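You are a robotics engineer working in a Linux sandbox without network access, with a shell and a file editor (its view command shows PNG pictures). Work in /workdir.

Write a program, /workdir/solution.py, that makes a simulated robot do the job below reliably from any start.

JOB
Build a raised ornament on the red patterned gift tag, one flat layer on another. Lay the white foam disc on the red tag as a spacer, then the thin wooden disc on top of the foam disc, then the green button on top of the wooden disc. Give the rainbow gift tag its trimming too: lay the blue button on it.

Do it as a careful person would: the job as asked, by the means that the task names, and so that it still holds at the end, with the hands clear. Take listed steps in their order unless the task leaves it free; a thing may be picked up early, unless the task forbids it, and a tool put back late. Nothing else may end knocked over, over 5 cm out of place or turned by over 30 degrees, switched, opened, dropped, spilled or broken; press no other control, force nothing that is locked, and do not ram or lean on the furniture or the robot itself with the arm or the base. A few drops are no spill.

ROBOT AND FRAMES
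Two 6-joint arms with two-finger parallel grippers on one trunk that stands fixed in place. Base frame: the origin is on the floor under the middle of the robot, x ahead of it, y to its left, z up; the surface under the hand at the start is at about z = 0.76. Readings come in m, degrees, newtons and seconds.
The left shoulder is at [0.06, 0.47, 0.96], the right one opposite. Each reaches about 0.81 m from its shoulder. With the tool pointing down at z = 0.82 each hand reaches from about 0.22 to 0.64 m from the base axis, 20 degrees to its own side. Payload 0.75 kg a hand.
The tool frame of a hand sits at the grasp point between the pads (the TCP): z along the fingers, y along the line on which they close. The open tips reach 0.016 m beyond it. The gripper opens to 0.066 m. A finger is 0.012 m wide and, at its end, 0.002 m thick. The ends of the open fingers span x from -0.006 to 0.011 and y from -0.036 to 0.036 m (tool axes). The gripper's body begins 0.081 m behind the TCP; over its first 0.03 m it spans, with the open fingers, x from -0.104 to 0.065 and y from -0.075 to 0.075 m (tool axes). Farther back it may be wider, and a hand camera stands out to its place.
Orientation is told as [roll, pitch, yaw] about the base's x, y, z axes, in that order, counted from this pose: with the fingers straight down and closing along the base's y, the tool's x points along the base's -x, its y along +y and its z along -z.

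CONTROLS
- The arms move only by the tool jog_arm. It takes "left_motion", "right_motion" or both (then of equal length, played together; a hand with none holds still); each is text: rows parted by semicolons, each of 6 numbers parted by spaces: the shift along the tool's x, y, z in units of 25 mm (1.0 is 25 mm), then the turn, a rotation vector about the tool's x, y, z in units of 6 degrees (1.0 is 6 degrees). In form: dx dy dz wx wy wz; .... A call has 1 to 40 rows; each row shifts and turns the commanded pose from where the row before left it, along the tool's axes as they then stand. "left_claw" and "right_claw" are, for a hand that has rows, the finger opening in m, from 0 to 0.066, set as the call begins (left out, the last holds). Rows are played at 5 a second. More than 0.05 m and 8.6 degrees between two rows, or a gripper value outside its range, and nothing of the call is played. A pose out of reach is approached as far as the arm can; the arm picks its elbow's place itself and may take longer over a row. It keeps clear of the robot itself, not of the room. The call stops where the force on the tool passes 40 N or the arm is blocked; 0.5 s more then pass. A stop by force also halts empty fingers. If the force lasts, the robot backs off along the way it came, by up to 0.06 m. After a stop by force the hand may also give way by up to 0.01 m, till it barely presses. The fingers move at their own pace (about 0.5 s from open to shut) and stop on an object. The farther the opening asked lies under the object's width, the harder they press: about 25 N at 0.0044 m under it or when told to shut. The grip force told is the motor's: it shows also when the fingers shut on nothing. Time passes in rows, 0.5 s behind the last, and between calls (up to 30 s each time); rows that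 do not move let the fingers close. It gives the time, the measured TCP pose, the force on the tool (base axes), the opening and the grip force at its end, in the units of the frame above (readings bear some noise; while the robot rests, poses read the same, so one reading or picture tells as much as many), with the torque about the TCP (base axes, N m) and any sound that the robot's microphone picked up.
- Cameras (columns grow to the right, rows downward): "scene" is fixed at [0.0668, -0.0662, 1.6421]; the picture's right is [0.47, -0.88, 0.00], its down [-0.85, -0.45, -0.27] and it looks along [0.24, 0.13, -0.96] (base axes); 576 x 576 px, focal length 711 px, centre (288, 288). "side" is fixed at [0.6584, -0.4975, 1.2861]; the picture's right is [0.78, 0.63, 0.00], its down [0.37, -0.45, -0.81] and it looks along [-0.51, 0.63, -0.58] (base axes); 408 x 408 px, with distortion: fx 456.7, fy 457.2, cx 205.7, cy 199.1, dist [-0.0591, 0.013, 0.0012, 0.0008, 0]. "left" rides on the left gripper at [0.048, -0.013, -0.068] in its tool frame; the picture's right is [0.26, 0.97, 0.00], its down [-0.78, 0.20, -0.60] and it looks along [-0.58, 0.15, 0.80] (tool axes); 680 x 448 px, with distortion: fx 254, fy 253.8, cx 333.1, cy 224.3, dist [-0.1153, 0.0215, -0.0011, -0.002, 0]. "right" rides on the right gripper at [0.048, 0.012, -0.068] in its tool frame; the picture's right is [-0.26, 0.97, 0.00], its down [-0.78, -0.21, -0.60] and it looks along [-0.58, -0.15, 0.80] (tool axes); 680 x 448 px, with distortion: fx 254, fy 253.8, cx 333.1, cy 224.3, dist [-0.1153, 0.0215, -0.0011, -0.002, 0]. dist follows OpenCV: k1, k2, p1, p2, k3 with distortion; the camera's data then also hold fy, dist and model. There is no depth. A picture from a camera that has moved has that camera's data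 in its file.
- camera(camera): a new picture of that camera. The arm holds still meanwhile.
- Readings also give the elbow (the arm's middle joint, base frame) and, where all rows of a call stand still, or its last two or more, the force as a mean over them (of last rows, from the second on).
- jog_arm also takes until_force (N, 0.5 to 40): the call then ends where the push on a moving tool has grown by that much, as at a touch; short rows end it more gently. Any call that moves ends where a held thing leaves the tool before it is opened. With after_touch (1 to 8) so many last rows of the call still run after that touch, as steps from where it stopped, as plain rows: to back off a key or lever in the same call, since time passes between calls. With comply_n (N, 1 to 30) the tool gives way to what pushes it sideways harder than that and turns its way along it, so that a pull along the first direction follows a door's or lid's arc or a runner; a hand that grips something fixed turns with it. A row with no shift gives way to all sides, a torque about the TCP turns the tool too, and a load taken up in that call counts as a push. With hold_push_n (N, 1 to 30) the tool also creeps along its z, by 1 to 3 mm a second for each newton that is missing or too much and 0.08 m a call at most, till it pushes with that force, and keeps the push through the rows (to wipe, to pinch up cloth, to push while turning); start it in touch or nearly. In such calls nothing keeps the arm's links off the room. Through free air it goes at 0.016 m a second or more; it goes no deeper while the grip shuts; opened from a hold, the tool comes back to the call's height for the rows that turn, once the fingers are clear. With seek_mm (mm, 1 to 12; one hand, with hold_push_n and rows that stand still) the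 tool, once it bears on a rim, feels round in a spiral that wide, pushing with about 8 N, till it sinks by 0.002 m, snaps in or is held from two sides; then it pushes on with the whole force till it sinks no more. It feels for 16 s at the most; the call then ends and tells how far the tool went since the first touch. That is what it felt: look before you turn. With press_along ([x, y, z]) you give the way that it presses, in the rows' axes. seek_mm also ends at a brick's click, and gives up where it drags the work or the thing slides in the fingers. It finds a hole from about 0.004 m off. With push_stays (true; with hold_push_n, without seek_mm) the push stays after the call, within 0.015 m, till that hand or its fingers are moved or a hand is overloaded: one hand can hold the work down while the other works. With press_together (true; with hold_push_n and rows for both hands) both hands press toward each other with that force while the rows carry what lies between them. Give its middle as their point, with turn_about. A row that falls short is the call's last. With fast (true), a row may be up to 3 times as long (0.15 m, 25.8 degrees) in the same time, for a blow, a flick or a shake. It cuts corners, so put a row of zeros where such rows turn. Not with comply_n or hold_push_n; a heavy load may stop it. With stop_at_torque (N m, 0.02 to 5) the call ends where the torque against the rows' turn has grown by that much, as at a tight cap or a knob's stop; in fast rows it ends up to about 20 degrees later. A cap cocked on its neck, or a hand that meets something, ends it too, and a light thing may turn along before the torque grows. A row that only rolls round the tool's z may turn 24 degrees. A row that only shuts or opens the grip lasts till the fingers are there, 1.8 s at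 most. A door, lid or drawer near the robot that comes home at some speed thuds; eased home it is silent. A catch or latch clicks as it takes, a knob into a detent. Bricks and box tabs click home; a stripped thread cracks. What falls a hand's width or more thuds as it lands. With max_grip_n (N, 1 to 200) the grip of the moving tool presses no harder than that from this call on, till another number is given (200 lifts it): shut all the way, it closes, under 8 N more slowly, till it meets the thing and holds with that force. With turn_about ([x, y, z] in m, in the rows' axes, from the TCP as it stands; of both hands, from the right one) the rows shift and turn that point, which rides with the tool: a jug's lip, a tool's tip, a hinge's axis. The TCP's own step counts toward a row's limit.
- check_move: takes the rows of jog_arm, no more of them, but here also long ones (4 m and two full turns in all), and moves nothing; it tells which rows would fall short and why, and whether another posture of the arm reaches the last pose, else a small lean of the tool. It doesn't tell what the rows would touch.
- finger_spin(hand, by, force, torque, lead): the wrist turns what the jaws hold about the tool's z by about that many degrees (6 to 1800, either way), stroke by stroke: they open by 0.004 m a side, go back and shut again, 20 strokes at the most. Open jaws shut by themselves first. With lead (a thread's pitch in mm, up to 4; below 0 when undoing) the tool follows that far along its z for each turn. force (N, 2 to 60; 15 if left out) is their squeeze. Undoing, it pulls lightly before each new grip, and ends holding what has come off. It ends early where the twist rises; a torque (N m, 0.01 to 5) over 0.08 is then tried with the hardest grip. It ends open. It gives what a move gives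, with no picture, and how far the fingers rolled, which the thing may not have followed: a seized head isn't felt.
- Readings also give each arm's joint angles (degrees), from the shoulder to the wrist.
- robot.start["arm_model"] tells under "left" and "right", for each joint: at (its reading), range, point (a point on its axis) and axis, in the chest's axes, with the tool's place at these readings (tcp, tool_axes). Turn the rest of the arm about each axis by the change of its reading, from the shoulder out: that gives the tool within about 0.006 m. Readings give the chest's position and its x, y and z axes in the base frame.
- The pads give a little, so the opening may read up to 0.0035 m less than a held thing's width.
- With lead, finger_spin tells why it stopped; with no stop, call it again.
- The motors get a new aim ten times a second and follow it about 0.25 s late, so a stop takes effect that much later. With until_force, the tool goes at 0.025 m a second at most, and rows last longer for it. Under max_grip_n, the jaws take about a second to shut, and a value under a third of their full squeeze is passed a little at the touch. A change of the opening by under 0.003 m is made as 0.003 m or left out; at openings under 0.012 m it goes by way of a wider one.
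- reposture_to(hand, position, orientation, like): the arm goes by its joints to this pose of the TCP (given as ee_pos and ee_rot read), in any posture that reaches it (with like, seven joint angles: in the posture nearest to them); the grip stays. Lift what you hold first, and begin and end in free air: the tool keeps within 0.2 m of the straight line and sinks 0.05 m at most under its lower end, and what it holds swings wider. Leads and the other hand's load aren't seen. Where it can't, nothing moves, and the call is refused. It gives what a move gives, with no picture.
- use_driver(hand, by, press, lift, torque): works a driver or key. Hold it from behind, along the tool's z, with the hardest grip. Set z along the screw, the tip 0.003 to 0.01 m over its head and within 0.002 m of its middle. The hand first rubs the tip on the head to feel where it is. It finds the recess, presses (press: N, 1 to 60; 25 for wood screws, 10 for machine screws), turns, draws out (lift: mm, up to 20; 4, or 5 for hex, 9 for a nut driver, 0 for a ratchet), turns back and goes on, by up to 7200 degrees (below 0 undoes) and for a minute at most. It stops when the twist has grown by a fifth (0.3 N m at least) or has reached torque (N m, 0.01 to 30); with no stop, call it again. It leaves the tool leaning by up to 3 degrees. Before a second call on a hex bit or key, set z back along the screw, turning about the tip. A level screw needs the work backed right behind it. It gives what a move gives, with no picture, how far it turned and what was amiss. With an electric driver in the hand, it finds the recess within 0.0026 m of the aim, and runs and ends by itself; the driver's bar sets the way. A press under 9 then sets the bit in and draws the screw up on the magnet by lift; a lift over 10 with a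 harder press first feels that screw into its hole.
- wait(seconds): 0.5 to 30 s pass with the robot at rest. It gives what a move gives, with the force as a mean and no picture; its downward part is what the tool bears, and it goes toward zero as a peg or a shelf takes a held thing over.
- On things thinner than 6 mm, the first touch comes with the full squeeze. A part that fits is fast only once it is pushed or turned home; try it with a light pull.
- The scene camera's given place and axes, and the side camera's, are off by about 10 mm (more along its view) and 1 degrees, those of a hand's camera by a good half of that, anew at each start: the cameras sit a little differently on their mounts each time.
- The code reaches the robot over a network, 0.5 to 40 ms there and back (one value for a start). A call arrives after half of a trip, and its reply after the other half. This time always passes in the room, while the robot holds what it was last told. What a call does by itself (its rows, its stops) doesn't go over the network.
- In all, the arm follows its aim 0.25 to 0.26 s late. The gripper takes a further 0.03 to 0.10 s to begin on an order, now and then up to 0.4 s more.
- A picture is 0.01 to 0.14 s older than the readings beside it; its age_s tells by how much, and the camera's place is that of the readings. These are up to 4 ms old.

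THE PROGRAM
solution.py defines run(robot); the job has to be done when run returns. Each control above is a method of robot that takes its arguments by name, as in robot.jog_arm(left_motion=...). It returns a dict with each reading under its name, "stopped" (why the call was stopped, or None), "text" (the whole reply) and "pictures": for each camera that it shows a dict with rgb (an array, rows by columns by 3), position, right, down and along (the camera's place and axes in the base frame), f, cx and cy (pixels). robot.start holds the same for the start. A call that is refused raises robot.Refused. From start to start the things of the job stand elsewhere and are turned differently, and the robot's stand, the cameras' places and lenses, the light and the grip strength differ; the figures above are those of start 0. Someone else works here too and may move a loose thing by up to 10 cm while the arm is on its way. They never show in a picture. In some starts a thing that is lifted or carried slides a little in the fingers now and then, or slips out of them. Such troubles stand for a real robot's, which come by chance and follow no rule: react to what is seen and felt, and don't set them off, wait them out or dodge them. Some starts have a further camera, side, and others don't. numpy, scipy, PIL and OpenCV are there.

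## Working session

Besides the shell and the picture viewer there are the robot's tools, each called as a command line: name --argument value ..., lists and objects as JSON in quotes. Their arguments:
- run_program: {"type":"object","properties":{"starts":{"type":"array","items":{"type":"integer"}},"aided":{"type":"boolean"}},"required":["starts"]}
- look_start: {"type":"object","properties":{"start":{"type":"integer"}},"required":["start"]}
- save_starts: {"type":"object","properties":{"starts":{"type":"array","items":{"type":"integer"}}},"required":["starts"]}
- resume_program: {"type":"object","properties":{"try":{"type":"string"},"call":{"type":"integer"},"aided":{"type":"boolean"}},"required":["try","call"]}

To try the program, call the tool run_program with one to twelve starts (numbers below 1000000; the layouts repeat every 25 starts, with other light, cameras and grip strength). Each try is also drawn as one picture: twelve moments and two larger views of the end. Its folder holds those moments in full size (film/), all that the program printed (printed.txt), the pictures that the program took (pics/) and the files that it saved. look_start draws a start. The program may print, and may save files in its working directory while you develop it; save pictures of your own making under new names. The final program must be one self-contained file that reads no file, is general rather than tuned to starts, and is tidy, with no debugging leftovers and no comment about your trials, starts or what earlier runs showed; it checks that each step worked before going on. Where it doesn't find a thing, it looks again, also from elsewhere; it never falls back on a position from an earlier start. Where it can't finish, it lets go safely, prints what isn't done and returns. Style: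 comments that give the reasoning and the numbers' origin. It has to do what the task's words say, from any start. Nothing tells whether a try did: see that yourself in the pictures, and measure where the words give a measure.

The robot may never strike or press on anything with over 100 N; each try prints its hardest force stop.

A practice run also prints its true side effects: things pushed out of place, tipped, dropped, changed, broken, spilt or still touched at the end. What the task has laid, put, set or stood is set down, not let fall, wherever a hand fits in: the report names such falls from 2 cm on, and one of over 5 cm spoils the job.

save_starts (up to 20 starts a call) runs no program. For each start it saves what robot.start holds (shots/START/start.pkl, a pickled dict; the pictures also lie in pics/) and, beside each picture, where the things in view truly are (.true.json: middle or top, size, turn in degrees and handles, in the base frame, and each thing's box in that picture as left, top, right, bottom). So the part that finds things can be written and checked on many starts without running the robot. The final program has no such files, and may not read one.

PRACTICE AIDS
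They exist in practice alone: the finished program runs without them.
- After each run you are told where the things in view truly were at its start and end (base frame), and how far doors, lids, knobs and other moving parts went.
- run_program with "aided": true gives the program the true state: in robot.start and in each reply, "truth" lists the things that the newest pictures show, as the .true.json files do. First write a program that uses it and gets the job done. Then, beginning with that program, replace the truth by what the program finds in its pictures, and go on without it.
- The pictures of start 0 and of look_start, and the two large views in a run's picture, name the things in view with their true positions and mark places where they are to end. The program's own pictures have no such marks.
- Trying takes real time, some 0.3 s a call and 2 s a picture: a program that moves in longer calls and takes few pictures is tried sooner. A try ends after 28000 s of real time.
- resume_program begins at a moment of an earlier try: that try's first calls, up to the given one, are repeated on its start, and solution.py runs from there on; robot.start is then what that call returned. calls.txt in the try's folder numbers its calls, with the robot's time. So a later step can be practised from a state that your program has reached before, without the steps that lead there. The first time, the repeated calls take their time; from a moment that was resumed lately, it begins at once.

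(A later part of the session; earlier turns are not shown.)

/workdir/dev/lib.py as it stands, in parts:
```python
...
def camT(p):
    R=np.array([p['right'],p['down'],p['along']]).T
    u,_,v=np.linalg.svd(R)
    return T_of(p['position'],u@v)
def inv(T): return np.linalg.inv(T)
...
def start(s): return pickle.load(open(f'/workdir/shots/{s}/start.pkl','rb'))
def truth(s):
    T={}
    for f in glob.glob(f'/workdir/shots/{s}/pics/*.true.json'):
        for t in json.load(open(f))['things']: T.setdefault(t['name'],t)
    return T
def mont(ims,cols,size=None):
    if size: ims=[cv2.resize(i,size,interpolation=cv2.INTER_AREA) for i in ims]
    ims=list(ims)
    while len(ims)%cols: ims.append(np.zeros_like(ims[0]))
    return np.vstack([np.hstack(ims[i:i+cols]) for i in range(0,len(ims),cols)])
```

View /workdir/dev/h0.png

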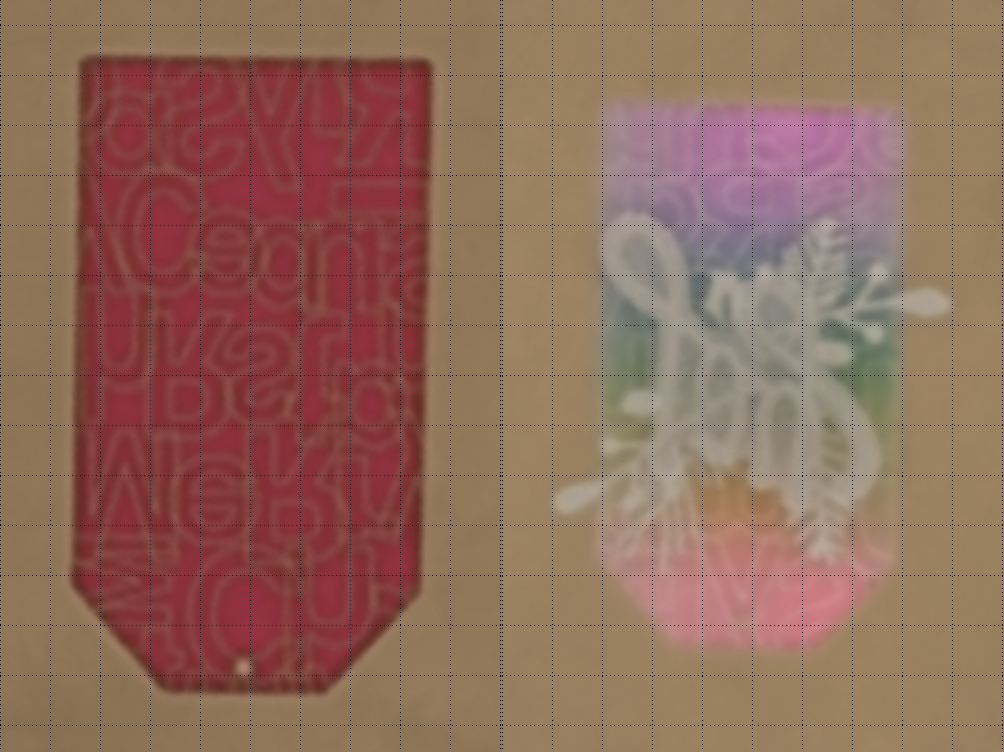

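```bash
mkdir -p /workdir/src; cd /workdir/src; cat > p0_head.py <<'E'
"""Stack foam disc, wooden disc and green button on the red gift tag, and lay the blue button on the rainbow tag.

The things are 3 to 7 mm thick, while the arms' readings are off by millimetres and degrees. So all is measured
in the pictures: each hand camera is placed against its own fingertips, and each of its pictures is laid over the
scene camera's picture of the table, which tells where the hand truly is. The last millimetres down are felt.
"""
from collections import namedtuple

import cv2
import numpy as np
from scipy import ndimage
from scipy.optimize import least_squares
from scipy.spatial.transform import Rotation

MM = 0.001
TABLE = 0.76            # height of the table top, from the task
MAT = 2 * MM            # thickness of the dark craft mat
AREA = (0.19, 0.80, -0.45, 0.45)    # x and y range in front of the robot in which things are looked for

# Colours are told as log ratios (brightness, red/green, green/blue) less those of the table's wood in the same
# picture, which takes out exposure and colour cast. The ranges span matt to glossy, with a margin.
Disc = namedtuple("Disc", "name radius height grip low high")
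FOAM = Disc("white foam disc", 15 * MM, 7 * MM, 8, (-0.35, -0.19, -0.32), (0.9, -0.05, -0.12))
WOOD = Disc("wooden disc", 12.5 * MM, 4 * MM, 20, (-0.6, -0.04, -0.06), (0.5, 0.10, 0.14))
GREEN = Disc("green button", 8 * MM, 3 * MM, 20, (-1.2, -0.85, -0.19), (0.3, -0.19, 0.22))
BLUE = Disc("blue button", 8 * MM, 3 * MM, 20, (-1.2, -0.62, -0.90), (0.3, -0.14, -0.33))
DISCS = (FOAM, WOOD, GREEN, BLUE)

# A tag is a rectangle with two cut corners. Its tints (red/green, green/blue) run from the square end to the cut end.
Tag = namedtuple("Tag", "name length width cut height tints")
RED = Tag("red gift tag", 127 * MM, 70 * MM, 20 * MM, 0.4 * MM, ((0.7, -0.36), (0.7, -0.36)))
RAINBOW = Tag("rainbow gift tag", 109 * MM, 60 * MM, 16 * MM, 3 * MM,
              ((0.15, -0.48), (0.05, -0.44), (-0.14, -0.25), (-0.16, -0.17), (-0.11, -0.15), (-0.04, -0.13),
               (0.17, -0.24), (0.21, -0.30)))
TAGS = (RED, RAINBOW)

STEPS = ((FOAM, RED), (WOOD, FOAM), (GREEN, WOOD), (BLUE, RAINBOW))    # what goes on what, in the order asked

# A fingertip in the tool frame, measured from the fingers' outlines in the hand cameras: its end edge runs along x,
# and the slopes tell how its two long edges spread (x, y outward) for each metre back from the end.
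TIP_Z, TIP_NEAR, TIP_FAR, TIP_THICK = 16 * MM, 9.3 * MM, -0.45 * MM, 2 * MM
SLOPE_NEAR, SLOPE_FAR = (0.206, 0.435), (-0.350, 0.097)
OPEN = 0.066

UP = np.array([0.0, 0.0, 1.0])
STRAIGHT_DOWN = np.diag([-1.0, 1.0, -1.0])      # the tool's axes at zero roll, pitch and yaw


# ---------------------------------------------------------------- poses

def pose_of(position, axes):
    pose = np.eye(4)
    pose[:3, :3], pose[:3, 3] = axes, position
    return pose


def apply(pose, points):
    return np.asarray(points) @ pose[:3, :3].T + pose[:3, 3]


def nudged(pose, change):
    """The pose shifted by change[:3] and turned about its own origin by the rotation vector change[3:]."""
    return pose_of(pose[:3, 3] + change[:3], Rotation.from_rotvec(change[3:]).as_matrix() @ pose[:3, :3])


def difference(pose, other):
    """The change for which nudged(other, change) is pose."""
    return np.r_[pose[:3, 3] - other[:3, 3], Rotation.from_matrix(pose[:3, :3] @ other[:3, :3].T).as_rotvec()]


def shifted(pose, shift):
    return pose_of(pose[:3, 3] + shift, pose[:3, :3])


def square_axes(axes):
    """The true rotation nearest to axes that were told rounded."""
    u, _, v = np.linalg.svd(axes)
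    return u @ v


def spread(metres, degrees):
    return np.r_[[metres] * 3, [np.radians(degrees)] * 3]


def circle(count):
    angles = np.arange(count) * 2 * np.pi / count
    return np.c_[np.cos(angles), np.sin(angles)]


def apart(a, b):
    """Distance seen from above."""
    return float(np.hypot(a[0] - b[0], a[1] - b[1]))

E
cat > p1_view.py <<'E'

# ---------------------------------------------------------------- pictures

def told_pose(picture):
    return pose_of(picture["position"], square_axes(np.array([picture[k] for k in ("right", "down", "along")]).T))


def to_pixels(picture, points):
    """Pixel places of points in the camera's frame; far-off directions are cut, as the lens model folds back there."""
    depth = np.maximum(points[..., 2], np.hypot(points[..., 0], points[..., 1]) / 2.4 + 1e-6)
    x, y = points[..., 0] / depth, points[..., 1] / depth
    k1, k2, p1, p2, k3 = (float(k) for k in picture.get("dist", (0,) * 5))
    r2 = x * x + y * y
    gain = 1 + r2 * (k1 + r2 * (k2 + r2 * k3))
    u = picture["f"] * (x * gain + 2 * p1 * x * y + p2 * (r2 + 2 * x * x)) + picture["cx"]
    v = picture.get("fy", picture["f"]) * (y * gain + p1 * (r2 + 2 * y * y) + 2 * p2 * x * y) + picture["cy"]
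    return np.stack([u, v], -1) - 0.5


def sample(image, pixels):
    return ndimage.map_coordinates(image, [pixels[..., 1], pixels[..., 0]], order=1, mode="nearest")


def blur(image, sigma):
    return cv2.GaussianBlur(image, (0, 0), sigma)


def shrink(mask, cells):
    kernel = np.ones((2 * cells + 1,) * 2, np.uint8)
    return cv2.erode(mask.astype(np.uint8), kernel, borderValue=0) > 0


def grid(area, step, height):
    """Points of a level grid, rows along y and columns along x."""
    x, y = np.meshgrid(np.arange(area[0], area[1], step), np.arange(area[2], area[3], step))
    return np.dstack([x, y, np.full_like(x, height)]).astype(np.float32)


def around(place, reach):
    return place[0] - reach, place[0] + reach, place[1] - reach, place[1] + reach


def is_dark(colour):
    """Dark and without a tint: the robot, or the mat."""
    return (colour[..., 0] < -0.55) & (np.hypot(colour[..., 1] + 0.1, colour[..., 2] + 0.2) < 0.25)


class View:
    """A picture with the pose of its camera, its colours against the table's, and a mask of the usable pixels."""

    def __init__(self, picture):
        self.picture = picture
        self.pose = told_pose(picture)
        rgb = picture["rgb"].astype(np.float32) + 12        # the 12 calms the grain in dark parts
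        logs = np.log(rgb)
        colour = np.dstack([np.log(rgb.mean(2)), logs[..., 0] - logs[..., 1], logs[..., 1] - logs[..., 2]])
        some = cv2.blur(colour, (5, 5))[::4, ::4].reshape(-1, 3)
        bright = some[:, 0] > np.percentile(some[:, 0], 95) - 0.6
        woody = bright & (abs(some[:, 1] - 0.17) < 0.25) & (abs(some[:, 2] - 0.35) < 0.27)
        self.colour = colour - np.median(some[woody if woody.sum() > 100 else bright], 0)
        self.usable = shrink(np.ones(rgb.shape[:2], bool), 2).astype(np.uint8)

    def pixels(self, points):
        points = np.asarray(points)
        return to_pixels(self.picture, apply(np.linalg.inv(self.pose).astype(points.dtype), points))

    def cover(self, points, margin=4):
        """Marks the outline of a convex body, given by its corner points, as not showing the table."""
        outline = cv2.convexHull(np.round(self.pixels(points)).astype(np.int32))
        cv2.fillConvexPoly(self.usable, outline, 0)
        cv2.polylines(self.usable, [outline], True, 0, 2 * margin)

    def from_above(self, points, step):
        """The colours at the points of a grid, and which of them are seen, at 17 degrees to the table or steeper."""
        pixels = self.pixels(points).astype(np.float32)
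        distance = np.linalg.norm(points - self.pose[:3, 3].astype(np.float32), axis=-1)
        seen = cv2.remap(self.usable, pixels, None, cv2.INTER_NEAREST) > 0
        seen &= self.pose[2, 3] - points[..., 2] > 0.3 * distance
        source = self.colour
        if seen.any():
            pixels_a_cell = step * self.picture["f"] / np.median(distance[seen])
            if pixels_a_cell > 1.3:
                source = blur(source, 0.4 * pixels_a_cell)
        return cv2.remap(source, pixels, None, cv2.INTER_LINEAR, borderMode=cv2.BORDER_REPLICATE), seen


# ---------------------------------------------------------------- the hand camera against its fingers

def finger_edges(gap):
    """Points on the three straight edges of each fingertip's outline, with the edges' directions and the side."""
    far = np.array([TIP_FAR, gap / 2, TIP_Z])
    near = np.array([TIP_NEAR, gap / 2, TIP_Z])
    outer = near + [0, TIP_THICK, 0]
    length = 28 * MM                                        # farther back the finger is rounded
    lines = ((far + np.r_[SLOPE_FAR, -1] * length, far, np.linspace(0, 0.93, 14)),
             (far, near, np.linspace(0.2, 0.8, 6)),
             (outer, outer + np.r_[SLOPE_NEAR, -1] * length, np.linspace(0.08, 1, 14)))
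    rows = [np.r_[(a + (b - a) * t) * (1, side, 1), (b - a) * (1, side, 1), side]
            for side in (-1, 1) for a, b, parts in lines for t in parts]
    rows = np.array(rows)
    return rows[:, :3], rows[:, 3:6], rows[:, 6]


def finger_outline(picture, mount, gap):
    """Pixel places of the edge points and the normals that point away from the finger."""
    points, directions, sides = finger_edges(gap)
    to_camera = np.linalg.inv(mount)
    pixels = to_pixels(picture, apply(to_camera, points))
    along = to_pixels(picture, apply(to_camera, points + 0.01 * directions)) - pixels
    along /= np.linalg.norm(along, axis=1, keepdims=True)
    return pixels, np.c_[along[:, 1], -along[:, 0]] * sides[:, None]


def fit_mount(shots, nominal):
    """The camera's pose in the tool frame from (picture, gap) pairs, and the share of edge points that fit it."""
    greys = [np.sqrt(picture["rgb"].astype(np.float32).mean(2) + 4) for picture, _ in shots]
    # The camera sits some 5 mm off its told place: first try all shifts up to 20 mm for the strongest outline.
    steps = np.arange(-19.5, 20, 1.5) * MM
    shifts = np.array(np.meshgrid(steps, steps, steps)).reshape(3, -1).T
    contrast = 0
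    for (picture, gap), grey in zip(shots, greys):
        normals = finger_outline(picture, nominal, gap)[1]
        pixels = to_pixels(picture, apply(np.linalg.inv(nominal), finger_edges(gap)[0] - shifts[:, None]))
        soft = blur(grey, 2)
        contrast = contrast + (sample(soft, pixels + 4 * normals) - sample(soft, pixels - 4 * normals)).mean(1)
    change = np.r_[shifts[contrast.argmax()], 0, 0, 0]
    for reach in (8, 4, 2):
        offsets = np.arange(-reach, reach + 0.1, 0.25)
        found = []
        for (picture, gap), grey in zip(shots, greys):
            pixels, normals = finger_outline(picture, nudged(nominal, change), gap)
            profiles = sample(grey, pixels[:, None] + normals[:, None] * offsets[:, None])
            rise = ndimage.gaussian_filter1d(profiles, 3, axis=1, order=1)
            # A finger in front of the dark mat has no edge; such points are left out.
            found.append((pixels + normals * offsets[rise.argmax(1), None], rise.max(1) > 0.08))

        def misses(trial):
            parts = []
            for (picture, gap), (edges, clear) in zip(shots, found):
                pixels, normals = finger_outline(picture, nudged(nominal, trial), gap)
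                parts.append(((edges - pixels) * normals).sum(1) * clear)
            return np.r_[np.concatenate(parts), 0.3 * trial / spread(6 * MM, 0.6)]

        fit = least_squares(misses, change, loss="cauchy", f_scale=0.3, x_scale=spread(MM, 0.6))
        change = fit.x
    fitting = (abs(fit.fun[:-6]) < 0.7) & np.concatenate([clear for _, clear in found])
    return nudged(nominal, change), fitting.mean()


def cover_fingers(view, tool, gap):
    """Masks both fingers, slice by slice; from 30 mm behind the tip on they bulge outward."""
    def slice_at(back, side):
        bulge = 0.9 * max(0.0, back - 30 * MM)
        near, far = TIP_NEAR + SLOPE_NEAR[0] * back, TIP_FAR + SLOPE_FAR[0] * back
        inner, outer = gap / 2 + SLOPE_FAR[1] * back, gap / 2 + TIP_THICK + SLOPE_NEAR[1] * back + bulge
        return [(x, side * y, TIP_Z - back) for x, y in
                ((far, inner), (near, inner), (near + 0.3 * bulge, outer), (far, outer))]

    for side in (-1, 1):
        for back in np.arange(0, 70, 5) * MM:
            view.cover(apply(tool, slice_at(back, side) + slice_at(back + 5 * MM, side)))


# ---------------------------------------------------------------- the hand camera against the table

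def detail(colour, seen):
    """The fine pattern of a top view at an even contrast: wood grain counts, soft shadows and gloss do not."""
    weight = seen.astype(np.float32)[..., None]

    def mean(values, sigma):
        return blur(values * weight, sigma).reshape(values.shape) / (blur(weight, sigma)[..., None] + 1e-6)

    pattern = mean(colour, 1.0) - mean(colour, 3.5)
    strength = mean((pattern ** 2).sum(2, keepdims=True), 5.0)
    return pattern * weight / np.sqrt(strength + 0.02 ** 2), shrink(seen, 3)


class TableMap:
    """The scene camera's picture, used as a map on which the hand cameras' pictures are placed."""

    def __init__(self, view):
        self.view = view

    def ground(self, camera, step):
        """A grid on the table and on the mat, as far as a camera at that pose sees it well."""
        height = camera[2, 3] - TABLE
        x0, x1, y0, y1 = around(camera[:3, 3] + 0.8 * height * camera[:3, 2], min(2.2 * height, 0.35))
        points = grid((max(x0, AREA[0]), max(x1, AREA[0] + 0.1), y0, y1), step, TABLE)
        colour, seen = self.view.from_above(points, step)
        points[..., 2] += MAT * (blur(is_dark(colour).astype(np.float32), 3 * MM / step) > 0.4)
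        return points

    def search(self, view, tool):
        """A first pose for the view: the best match among turns of up to 7.5 degrees about the tool's TCP."""
        step, slack = 5 * MM, 5
        points = self.ground(view.pose, step)
        pattern, known = detail(*self.view.from_above(points, step))
        pattern = np.pad(pattern * known[..., None], ((slack, slack), (slack, slack), (0, 0)))
        mount = np.linalg.inv(tool) @ view.pose
        best, best_pose = -np.inf, view.pose
        turns = np.radians(np.arange(-7.5, 8, 3))
        for turn in np.array(np.meshgrid(turns, turns, turns)).reshape(3, -1).T:
            view.pose = nudged(tool, np.r_[0, 0, 0, turn]) @ mount
            own, seen = detail(*view.from_above(points, step))
            own *= seen[..., None]
            match = cv2.matchTemplate(pattern, own, cv2.TM_CCORR) / np.sqrt((own ** 2).sum() + 1)
            if match.max() > best:
                row, column = np.unravel_index(match.argmax(), match.shape)
                best, best_pose = match.max(), shifted(view.pose, np.array([column - slack, row - slack, 0]) * step)
        view.pose = best_pose

    def equations(self, view, points, step):
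        """Normal equations for changes of (the view's pose, the scene camera's pose), and the patterns' likeness."""
        own, seen = detail(*view.from_above(points, step))
        mapped, known = detail(*self.view.from_above(points, step))
        both = seen & known
        if both.sum() < 200:
            return np.zeros((12, 12)), np.zeros(12), 0.0
        dot = [blur((a * b).sum(2), 6)[both] for a, b in ((own, mapped), (own, own), (mapped, mapped))]
        likeness = dot[0] / np.sqrt(dot[1] * dot[2] + 1e-6)
        slope_y, slope_x = (slope[both] for slope in np.gradient((own + mapped) / 2, step, axis=(0, 1)))
        columns = []
        for camera, sign in ((view.pose, 1), (self.view.pose, -1)):
            # How the pattern slides over the table when that camera is shifted or turned.
            ray = (points[both] - camera[:3, 3])[:, None]
            slope = np.stack([slope_x, slope_y, -(slope_x * ray[..., 0] + slope_y * ray[..., 1]) / ray[..., 2]], -1)
            columns += [sign * slope, sign * np.cross(ray, slope)]
        jacobian = np.concatenate(columns, -1).reshape(-1, 12)
        miss = (own - mapped)[both]
        # Patches that differ (a thing moved, or stands high) count little; about 20 cells share one error.
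        weight = np.repeat(np.clip(likeness, 0.05, 1) ** 2 / (1 + (miss ** 2).sum(1)) / 20, 3)
        weighted = jacobian.T * weight
        return weighted @ jacobian, weighted @ miss.ravel(), float(likeness.mean())

    def place(self, views, doubts):
        """Refines the poses of the views, coarse to fine; returns how well each matches the map, from 0 to 1.

        doubts(poses) gives what speaks against the poses (the views', then the scene camera's), in standard
        deviations.
        """
        everyone = list(views) + [self.view]
        size = 6 * len(everyone)
        for step, rounds in ((4 * MM, 5), (2 * MM, 4), (1.3 * MM, 3)):
            grounds = [self.ground(view.pose, step) for view in views]
            for _ in range(rounds):
                def doubts_after(change):
                    return doubts([nudged(view.pose, part) for view, part in zip(everyone, change.reshape(-1, 6))])

                now = doubts_after(np.zeros(size))
                slopes = np.array([(doubts_after(1e-6 * unit) - now) / 1e-6 for unit in np.eye(size)])
                matrix, vector, likeness = slopes @ slopes.T, -slopes @ now, []
                for i, (view, points) in enumerate(zip(views, grounds)):
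                    block, part, alike = self.equations(view, points, step)
                    index = np.r_[6 * i:6 * i + 6, size - 6:size]
                    matrix[np.ix_(index, index)] += block
                    vector[index] += part
                    likeness.append(alike)
                for view, change in zip(everyone, np.linalg.solve(matrix, vector).reshape(-1, 6)):
                    view.pose = nudged(view.pose, change)
        return likeness

E
cat > p2_find.py <<'E'

# ---------------------------------------------------------------- finding the things

EDGE_WEIGHTS = np.array([1.0, 2.5, 2.5], np.float32)       # tints differ less than brightness, and shadows spare them


def has_colour(colour, disc):
    return ((colour >= disc.low) & (colour <= disc.high)).all(-1)


def find_disc(view, disc, area, foot=TABLE):
    """The likeliest middle of a disc that rests at height foot, to about 1 mm, and a score from 0 to 1.

    A place scores if it has the disc's colour just inside the rim, and a step to another colour (for wood on
    wood: to the shadow at its foot) nearly all round.
    """
    step = MM
    pad = int(disc.radius / step) + 5
    points = grid(np.array(area) + np.array([-1, 1, -1, 1]) * pad * step, step, foot + disc.height)
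    colour, seen = view.from_above(points, step)
    colour = blur(colour, 0.7)
    fits = has_colour(colour, disc) & seen
    directions = circle(24)

    def at(image, rows, columns, radius):
        offsets = np.round(directions * radius / step).astype(int)
        return image[rows[:, None] + offsets[:, 1], columns[:, None] + offsets[:, 0]]

    ring = np.zeros((2 * pad + 1,) * 2, np.float32)
    cv2.circle(ring, (pad, pad), int(round(disc.radius / step)) - 3, 1, 2)
    share = cv2.filter2D(fits.astype(np.float32), -1, ring / ring.sum())
    rows, columns = np.nonzero(share[pad:-pad, pad:-pad] > 0.6)
    best = (None, 0.0)
    for first in range(0, len(rows), 20000):
        row, column = rows[first:first + 20000] + pad, columns[first:first + 20000] + pad
        fall = (at(colour, row, column, disc.radius - 1.6 * MM) - at(colour, row, column, disc.radius + 1.6 * MM))
        fall *= EDGE_WEIGHTS
        edge = np.maximum(fall[..., 0] / RIM_STEP[disc], np.hypot(fall[..., 1], fall[..., 2]) / 0.4)
        edge = np.tanh(edge) * at(seen, row, column, disc.radius + 1.6 * MM) * at(fits, row, column, disc.radius - 3 * MM)
        # The weaker half of the rim decides, so that corners between other things don't pass.
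        score = 0.7 * np.sort(edge, axis=1)[:, 3:15].mean(1) + 0.3 * edge.mean(1)
        if score.max() > best[1]:
            k = score.argmax()
            best = (np.r_[points[row[k], column[k], :2], foot].astype(float), float(score[k]))
    return best


RIM_STEP = {FOAM: 0.4, WOOD: 0.1, GREEN: 0.6, BLUE: 0.6}


def tag_picture(tag, turn, step):
    """The tints of a tag seen from above, and the mask of its outline."""
    half = int(0.56 * np.hypot(tag.length, tag.width) / step)
    x, y = np.meshgrid(*[np.arange(-half, half + 1) * step] * 2)
    along = x * np.cos(turn) + y * np.sin(turn) + tag.length / 2
    across = abs(y * np.cos(turn) - x * np.sin(turn))
    inside = (along > 0) & (along < tag.length) & (across < tag.width / 2)
    inside &= along + across < tag.length + tag.width / 2 - tag.cut
    stations = (np.arange(len(tag.tints)) + 0.5) * tag.length / len(tag.tints)
    tints = np.dstack([np.interp(along, stations, channel) for channel in np.array(tag.tints).T])
    return (tints * inside[..., None]).astype(np.float32), inside


def find_tag(views, tag):
    """A tag's middle and turn from views that may each show a part, and a score: the share of it that is seen right."""
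    step = 2 * MM
    points = grid(np.array(AREA) + (-0.06, 0, 0, 0), step, TABLE)
    total = np.zeros(points.shape[:2] + (2,), np.float32)
    count = np.zeros(points.shape[:2], np.float32)
    for view in views:
        colour, seen = view.from_above(points, step)
        seen &= ~is_dark(colour)                            # an arm is in the way
        if tag is not RED:
            seen &= colour[..., 1] < 0.42                   # the red tag would pass for a very strong pink
        total += colour[..., 1:] * seen[..., None]
        count += seen
    known = np.minimum(count, 1)
    evidence = np.dstack([total / np.maximum(count, 1)[..., None], known])
    best = (None, 0.0, 0.0)
    for turn in np.radians(np.arange(0, 360, 5)):
        tints, _ = tag_picture(tag, turn, step)
        energy = (tints ** 2).sum(2)
        # By how much the tag explains the tints better than bare table does.
        gain = cv2.matchTemplate(evidence, np.dstack([2 * tints, -energy]), cv2.TM_CCORR) / energy.sum()
        if gain.max() > best[2]:
            row, column = np.array(np.unravel_index(gain.argmax(), gain.shape)) + len(tints) // 2
            best = (points[row, column].astype(float), turn, float(gain.max()))
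    return best


def fit_disc(view, disc, guess, reach=3 * MM):
    """The middle of a disc's foot from a close view, its apparent size against the true one, and the rim's strength.

    The top rim and the visible half of the foot rim are laid where the colour changes most across them.
    """
    step = 0.25 * MM
    top = guess[2] + disc.height
    camera = view.pose[:3, 3]
    points = grid(around(guess, disc.radius + reach + 1.5 * disc.height + 3 * MM), step, top)
    colour, seen = view.from_above(points, step)
    slope_y, slope_x = np.gradient(blur(colour * EDGE_WEIGHTS, 0.4 * MM / step), step / MM, axis=(0, 1))
    # Seen in the plane of the top, the foot lies a little nearer to the camera.
    sink = disc.height / (camera[2] - guess[2])
    directions = circle(48)
    facing = directions @ (camera[:2] - guess[:2]) > 0.3 * apart(camera, guess)
    offsets = np.arange(-int(reach / step), int(reach / step) + 1)
    rows, columns = (o.reshape(-1, 1) for o in np.meshgrid(offsets, offsets, indexing="ij"))
    normals = np.r_[directions, directions[facing]]
    best = (guess, 1.0, -1.0)
    for size in np.arange(0.92, 1.081, 0.01):
        rim = guess[:2] + directions * disc.radius * size
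        rim = np.r_[rim, rim[facing] + (camera[:2] - rim[facing]) * sink]
        cells = np.round((rim - points[0, 0, :2]) / step).astype(int)
        row = np.clip(rows + cells[:, 1], 0, len(points) - 1)
        column = np.clip(columns + cells[:, 0], 0, points.shape[1] - 1)
        across = slope_x[row, column] * normals[:, :1] + slope_y[row, column] * normals[:, 1:]
        strength = np.linalg.norm(across, axis=-1)
        score = (strength / (strength + 0.15) * seen[row, column]).mean(1)
        if score.max() > best[2]:
            k = score.argmax()
            best = (guess + np.array([columns[k, 0], rows[k, 0], 0]) * step, float(size), float(score[k]))
    return best

E
cat p0_head.py p1_view.py p2_find.py > ../dev/vis.py; cd ../dev; cat > d1.py <<'E'
import lib,vis,time,json,numpy as np
from vis import *
N={FOAM:"spare dauber foam",WOOD:"wooden disc",GREEN:"green button",BLUE:"blue button",RED:"red gift tag",RAINBOW:"rainbow gift tag"}
for s in range(40):
    st=lib.start(s);tr=lib.truth(s);v=View(st['pictures']['scene']);t0=time.time()
    out=[]
    for d in DISCS:
        p,sc=find_disc(v,d,AREA)
        v2=View(st['pictures']['scene']);P=np.array(tr[N[d]]['centre'])
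        if p is not None and apart(p,P)<.035: P=p
        v2.cover(np.c_[circle(12)*d.radius+P[:2],np.full(12,.765)],1)
        p2,sc2=find_disc(v2,d,AREA)
        out.append('%s %4.0f %.2f/%.2f'%(d.name[:4],apart(p,tr[N[d]]['centre'])*1000 if p is not None else -1,sc,sc2))
    for t in TAGS:
        p,turn,sc=find_tag([v],t); out.append('%s %3.0f %3.0f %.2f'%(t.name[:4],apart(p,tr[N[t]]['centre'])*1000,(np.degrees(turn)-tr[N[t]]['yaw'])%360,sc))
    print('%2d'%s,' | '.join(out),'%.1f'%((time.time()-t0)))
E
python d1.py
```

```text
 0 whit   10 0.79/0.31 | wood   10 0.84/0.53 | gree   15 0.98/0.69 | blue    9 0.99/0.00 | red   13  93 1.21 | rain   6  91 1.06 2.5
 1 whit   14 0.71/0.35 | wood  131 0.55/0.55 | gree   14 0.97/0.67 | blue   14 0.96/0.00 | red   14  90 0.91 | rain  12  90 1.02 2.5
 2 whit   20 0.73/0.24 | wood   19 0.60/0.55 | gree   21 0.96/0.37 | blue   21 0.94/0.00 | red   21  90 0.76 | rain  23  93 0.89 2.4
 3 whit    5 0.77/0.31 | wood    5 0.71/0.63 | gree    6 0.97/0.45 | blue    6 0.95/0.00 | red    5  90 0.84 | rain   6  91 0.89 2.2
 4 whit    5 0.73/0.21 | wood    6 0.70/0.45 | gree    5 0.96/0.43 | blue    6 0.96/0.00 | red    7  93 0.79 | rain   6  93 0.96 2.3
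 5 whit   12 0.70/0.33 | wood   10 0.80/0.57 | gree   11 0.82/0.69 | blue    9 0.99/0.00 | red   10  92 0.81 | rain   7  88 1.02 2.4
 6 whit   24 0.73/0.21 | wood  246 0.62/0.62 | gree   31 0.90/0.42 | blue   21 0.98/0.00 | red   26  90 0.75 | rain  23  94 0.87 2.4
 7 whit   25 0.71/0.35 | wood   24 0.83/0.64 | gree   22 0.97/0.41 | blue   25 0.99/0.00 | red   22  92 0.88 | rain  27  91 0.93 2.4
 8 whit   15 0.73/0.30 | wood   17 0.84/0.70 | gree   13 0.92/0.46 | blue   23 0.96/0.00 | red   13  90 0.95 | rain  16  94 0.39 2.3
 9 whit   15 0.73/0.34 | wood  291 0.67/0.67 | gree   17 0.93/0.73 | blue   14 0.98/0.00 | red   15  91 0.86 | rain  13  91 1.00 2.4
10 whit   12 0.78/0.40 | wood  168 0.80/0.80 | gree   11 0.93/0.72 | blue   14 0.99/0.00 | red   13  93 0.96 | rain  12  92 0.91 2.4
11 whit   25 0.78/0.31 | wood   22 0.74/0.56 | gree   28 0.97/0.75 | blue   23 0.99/0.00 | red   22  88 1.24 | rain  20  90 1.09 2.5
12 whit   14 0.80/0.29 | wood  272 0.71/0.71 | gree   15 0.99/0.44 | blue   13 0.99/0.00 | red   14  89 1.06 | rain  11  92 1.08 2.5
13 whit    8 0.76/0.33 | wood    6 0.76/0.29 | gree    8 0.97/0.42 | blue    7 0.97/0.00 | red    8  92 0.78 | rain   7  90 1.04 2.6
14 whit   14 0.81/0.30 | wood   13 0.76/0.61 | gree   15 0.96/0.48 | blue   11 0.99/0.00 | red   13  93 0.97 | rain  15  92 0.99 2.3
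15 whit   12 0.75/0.33 | wood  259 0.70/0.70 | gree   12 0.97/0.51 | blue   10 0.99/0.00 | red   12  90 0.93 | rain   9  91 0.98 2.4
16 whit    8 0.78/0.31 | wood    8 0.69/0.47 | gree    7 0.99/0.48 | blue    8 0.97/0.00 | red    6  88 1.16 | rain   7  90 0.99 2.7
17 whit   17 0.71/0.37 | wood   16 0.78/0.58 | gree  294 0.52/0.52 | blue   -1 0.00/0.00 | red   15  93 0.75 | rain  20  87 0.32 2.5
18 whit   15 0.76/0.26 | wood   15 0.80/0.59 | gree   15 0.98/0.53 | blue   15 0.98/0.00 | red   14  91 1.01 | rain  13  91 0.80 2.5
19 whit   26 0.78/0.26 | wood   24 0.82/0.47 | gree   23 0.98/0.43 | blue   23 0.99/0.00 | red   22  91 1.00 | rain  21  89 0.96 2.6
20 whit   19 0.66/0.36 | wood   20 0.59/0.55 | gree   18 0.82/0.36 | blue   21 0.97/0.00 | red   18  93 0.74 | rain  20  94 0.98 2.7
21 whit   16 0.77/0.34 | wood   14 0.73/0.65 | gree   16 0.88/0.52 | blue   14 0.99/0.00 | red   16  93 0.85 | rain  13  92 1.03 2.4
22 whit   13 0.74/0.26 | wood   12 0.61/0.48 | gree   13 0.96/0.45 | blue   11 0.93/0.00 | red   12  93 0.82 | rain   6  95 0.98 2.5
23 whit   14 0.68/0.23 | wood   14 0.72/0.51 | gree   16 0.77/0.38 | blue   13 0.97/0.00 | red   15  93 0.61 | rain  12  90 0.63 2.5
24 whit   30 0.75/0.34 | wood   30 0.84/0.48 | gree   30 0.99/0.42 | blue   27 0.99/0.00 | red   30  91 1.26 | rain  26  91 1.02 2.4
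25 whit   38 0.69/0.69 | wood   38 0.74/0.74 | gree   36 0.47/0.47 | blue   39 0.98/0.98 | red   38  93 0.57 | rain  38  91 0.93 2.4
26 whit   15 0.68/0.34 | wood  291 0.52/0.52 | gree   15 0.92/0.72 | blue   18 0.97/0.00 | red   16  90 0.80 | rain  19  90 0.99 2.6
27 whit    9 0.73/0.32 | wood   10 0.58/0.55 | gree   10 0.86/0.48 | blue    9 0.99/0.00 | red    8  90 0.92 | rain   9  88 0.83 2.4
28 whit   12 0.78/0.28 | wood   11 0.67/0.51 | gree   13 0.98/0.43 | blue    6 0.94/0.00 | red   11  90 0.87 | rain   9  91 1.00 2.4
29 whit    5 0.73/0.33 | wood  385 0.54/0.54 | gree    5 0.96/0.74 | blue    3 0.99/0.00 | red    4  93 0.89 | rain   2  88 1.03 2.5
30 whit   28 0.75/0.36 | wood   28 0.68/0.64 | gree   27 0.81/0.47 | blue   26 0.96/0.00 | red   27  92 1.12 | rain  25  88 0.99 2.4
31 whit   25 0.78/0.31 | wood   22 0.90/0.78 | gree   21 0.99/0.49 | blue   26 0.99/0.00 | red   24  90 1.18 | rain  26  89 1.02 2.4
32 whit    1 0.72/0.24 | wood    1 0.64/0.62 | gree    3 0.98/0.46 | blue    2 0.99/0.00 | red    0  92 0.87 | rain   2  91 0.95 2.5
33 whit   25 0.77/0.38 | wood   23 0.62/0.54 | gree   26 0.98/0.44 | blue   21 0.98/0.00 | red   25  90 0.90 | rain  20  94 0.99 2.5
34 whit   28 0.73/0.36 | wood  482 0.96/0.96 | gree   28 0.98/0.53 | blue   30 0.99/0.00 | red   26  91 1.05 | rain  26  91 1.07 2.6
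35 whit    6 0.77/0.31 | wood  141 0.64/0.64 | gree    6 0.96/0.72 | blue    4 0.99/0.00 | red    3  93 0.79 | rain   4  92 1.01 2.5
36 whit   10 0.73/0.54 | wood   10 0.70/0.54 | gree    8 0.98/0.42 | blue   11 0.98/0.31 | red   11  92 0.99 | rain  13  90 1.03 2.6
37 whit   19 0.73/0.28 | wood   18 0.75/0.56 | gree   18 0.93/0.47 | blue   18 0.99/0.00 | red   18  94 0.79 | rain  16  92 1.02 2.4
38 whit   41 0.79/0.79 | wood   42 0.80/0.80 | gree  442 0.41/0.41 | blue   42 0.99/0.99 | red   40  92 1.02 | rain  44  90 1.01 2.6
39 whit   23 0.77/0.36 | wood  202 0.82/0.82 | gree   23 0.97/0.49 | blue   24 0.99/0.00 | red   23  93 0.85 | rain  26  92 1.08 2.5
```

```bash
cd /workdir/dev; cat > d2.py <<'E'
import lib,vis,time,json,numpy as np
from vis import *
N={FOAM:"spare dauber foam",WOOD:"wooden disc",GREEN:"green button",BLUE:"blue button",RED:"red gift tag",RAINBOW:"rainbow gift tag"}
ims=[]
for d,ss in((WOOD,[1,6,9,10,12,15,26,29,34,35,39,8,31,3,7]),(GREEN,[0,5,9,11,17])):
  for s in ss:
    st=lib.start(s);tr=lib.truth(s);v=View(st['pictures']['scene'])
    P=np.array(tr[N[d]]['centre'])
    v.cover(np.c_[circle(12)*.045+P[:2],np.full(12,.765)],1)
    p,sc=find_disc(v,d,AREA)
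    im=cv2.resize(cv2.getRectSubPix(v.picture['rgb'],(60,60),tuple(map(float,v.pixels(p)))),(180,180),interpolation=cv2.INTER_CUBIC)[:,:,::-1].copy()
    cv2.putText(im,'%d %.2f %.2f,%.2f'%(s,sc,*p[:2]),(2,14),0,.45,(0,255,255));ims.append(im)
cv2.imwrite('h0.png',lib.mont(ims,7))
E
python d2.py
```

```text
(no output)
```

View /workdir/dev/h0.png

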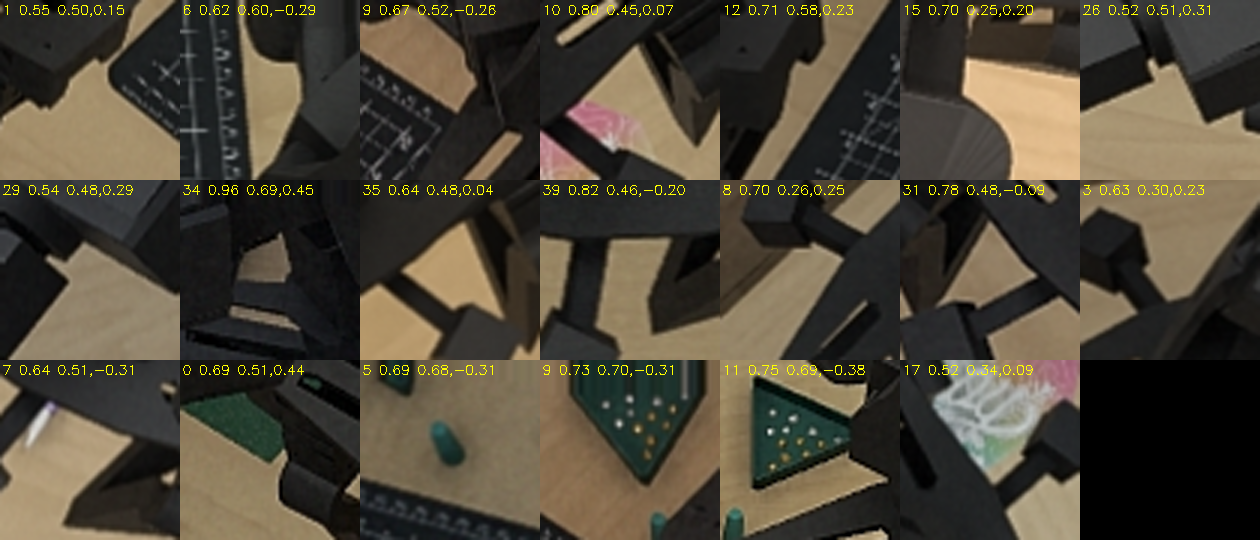

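```bash
cd /workdir; ls; ls src dev runs; cat src/p0_head.py
```

```text
dev
pics
runs
shots
solution.py
src
start0
dev:
a1.py
a2.py
a3.py
a4.py
a5.py
al_004_start0.pkl
al_004_start2.pkl
al_004_start4.pkl
b1.py
b2.py
b3.py
c1.py
c2.py
d1.py
d2.py
g.npy
h0.png
kin.py
lib.py
list.py
m0.png
m12.png
m2.py
m24.png
m3.py
mont.py
pairs_004_start0.pkl
vis.py

runs:
003_start0
004_start0
004_start2
004_start4
005_start0

src:
p0_head.py
p1_view.py
p2_find.py
"""Stack foam disc, wooden disc and green button on the red gift tag, and lay the blue button on the rainbow tag.

The things are 3 to 7 mm thick, while the arms' readings are off by millimetres and degrees. So all is measured
in the pictures: each hand camera is placed against its own fingertips, and each of its pictures is laid over the
scene camera's picture of the table, which tells where the hand truly is. The last millimetres down are felt.
"""
from collections import namedtuple

import cv2
import numpy as np
from scipy import ndimage
from scipy.optimize import least_squares
from scipy.spatial.transform import Rotation

MM = 0.001
TABLE = 0.76            # height of the table top, from the task
MAT = 2 * MM            # thickness of the dark craft mat
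AREA = (0.19, 0.80, -0.45, 0.45)    # x and y range in front of the robot in which things are looked for

# Colours are told as log ratios (brightness, red/green, green/blue) less those of the table's wood in the same
# picture, which takes out exposure and colour cast. The ranges span matt to glossy, with a margin.
Disc = namedtuple("Disc", "name radius height grip low high")
FOAM = Disc("white foam disc", 15 * MM, 7 * MM, 8, (-0.35, -0.19, -0.32), (0.9, -0.05, -0.12))
WOOD = Disc("wooden disc", 12.5 * MM, 4 * MM, 20, (-0.6, -0.04, -0.06), (0.5, 0.10, 0.14))
GREEN = Disc("green button", 8 * MM, 3 * MM, 20, (-1.2, -0.85, -0.19), (0.3, -0.19, 0.22))
BLUE = Disc("blue button", 8 * MM, 3 * MM, 20, (-1.2, -0.62, -0.90), (0.3, -0.14, -0.33))
DISCS = (FOAM, WOOD, GREEN, BLUE)

# A tag is a rectangle with two cut corners. Its tints (red/green, green/blue) run from the square end to the cut end.
Tag = namedtuple("Tag", "name length width cut height tints")
RED = Tag("red gift tag", 127 * MM, 70 * MM, 20 * MM, 0.4 * MM, ((0.7, -0.36), (0.7, -0.36)))
RAINBOW = Tag("rainbow gift tag", 109 * MM, 60 * MM, 16 * MM, 3 * MM,
              ((0.15, -0.48), (0.05, -0.44), (-0.14, -0.25), (-0.16, -0.17), (-0.11, -0.15), (-0.04, -0.13),
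               (0.17, -0.24), (0.21, -0.30)))
TAGS = (RED, RAINBOW)

STEPS = ((FOAM, RED), (WOOD, FOAM), (GREEN, WOOD), (BLUE, RAINBOW))    # what goes on what, in the order asked

# A fingertip in the tool frame, measured from the fingers' outlines in the hand cameras: its end edge runs along x,
# and the slopes tell how its two long edges spread (x, y outward) for each metre back from the end.
TIP_Z, TIP_NEAR, TIP_FAR, TIP_THICK = 16 * MM, 9.3 * MM, -0.45 * MM, 2 * MM
SLOPE_NEAR, SLOPE_FAR = (0.206, 0.435), (-0.350, 0.097)
OPEN = 0.066

UP = np.array([0.0, 0.0, 1.0])
STRAIGHT_DOWN = np.diag([-1.0, 1.0, -1.0])      # the tool's axes at zero roll, pitch and yaw


# ---------------------------------------------------------------- poses

def pose_of(position, axes):
    pose = np.eye(4)
    pose[:3, :3], pose[:3, 3] = axes, position
    return pose


def apply(pose, points):
    return np.asarray(points) @ pose[:3, :3].T + pose[:3, 3]


def nudged(pose, change):
    """The pose shifted by change[:3] and turned about its own origin by the rotation vector change[3:]."""
    return pose_of(pose[:3, 3] + change[:3], Rotation.from_rotvec(change[3:]).as_matrix() @ pose[:3, :3])


def difference(pose, other):
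    """The change for which nudged(other, change) is pose."""
    return np.r_[pose[:3, 3] - other[:3, 3], Rotation.from_matrix(pose[:3, :3] @ other[:3, :3].T).as_rotvec()]


def shifted(pose, shift):
    return pose_of(pose[:3, 3] + shift, pose[:3, :3])


def square_axes(axes):
    """The true rotation nearest to axes that were told rounded."""
    u, _, v = np.linalg.svd(axes)
    return u @ v


def spread(metres, degrees):
    return np.r_[[metres] * 3, [np.radians(degrees)] * 3]


def circle(count):
    angles = np.arange(count) * 2 * np.pi / count
    return np.c_[np.cos(angles), np.sin(angles)]


def apart(a, b):
    """Distance seen from above."""
    return float(np.hypot(a[0] - b[0], a[1] - b[1]))
```

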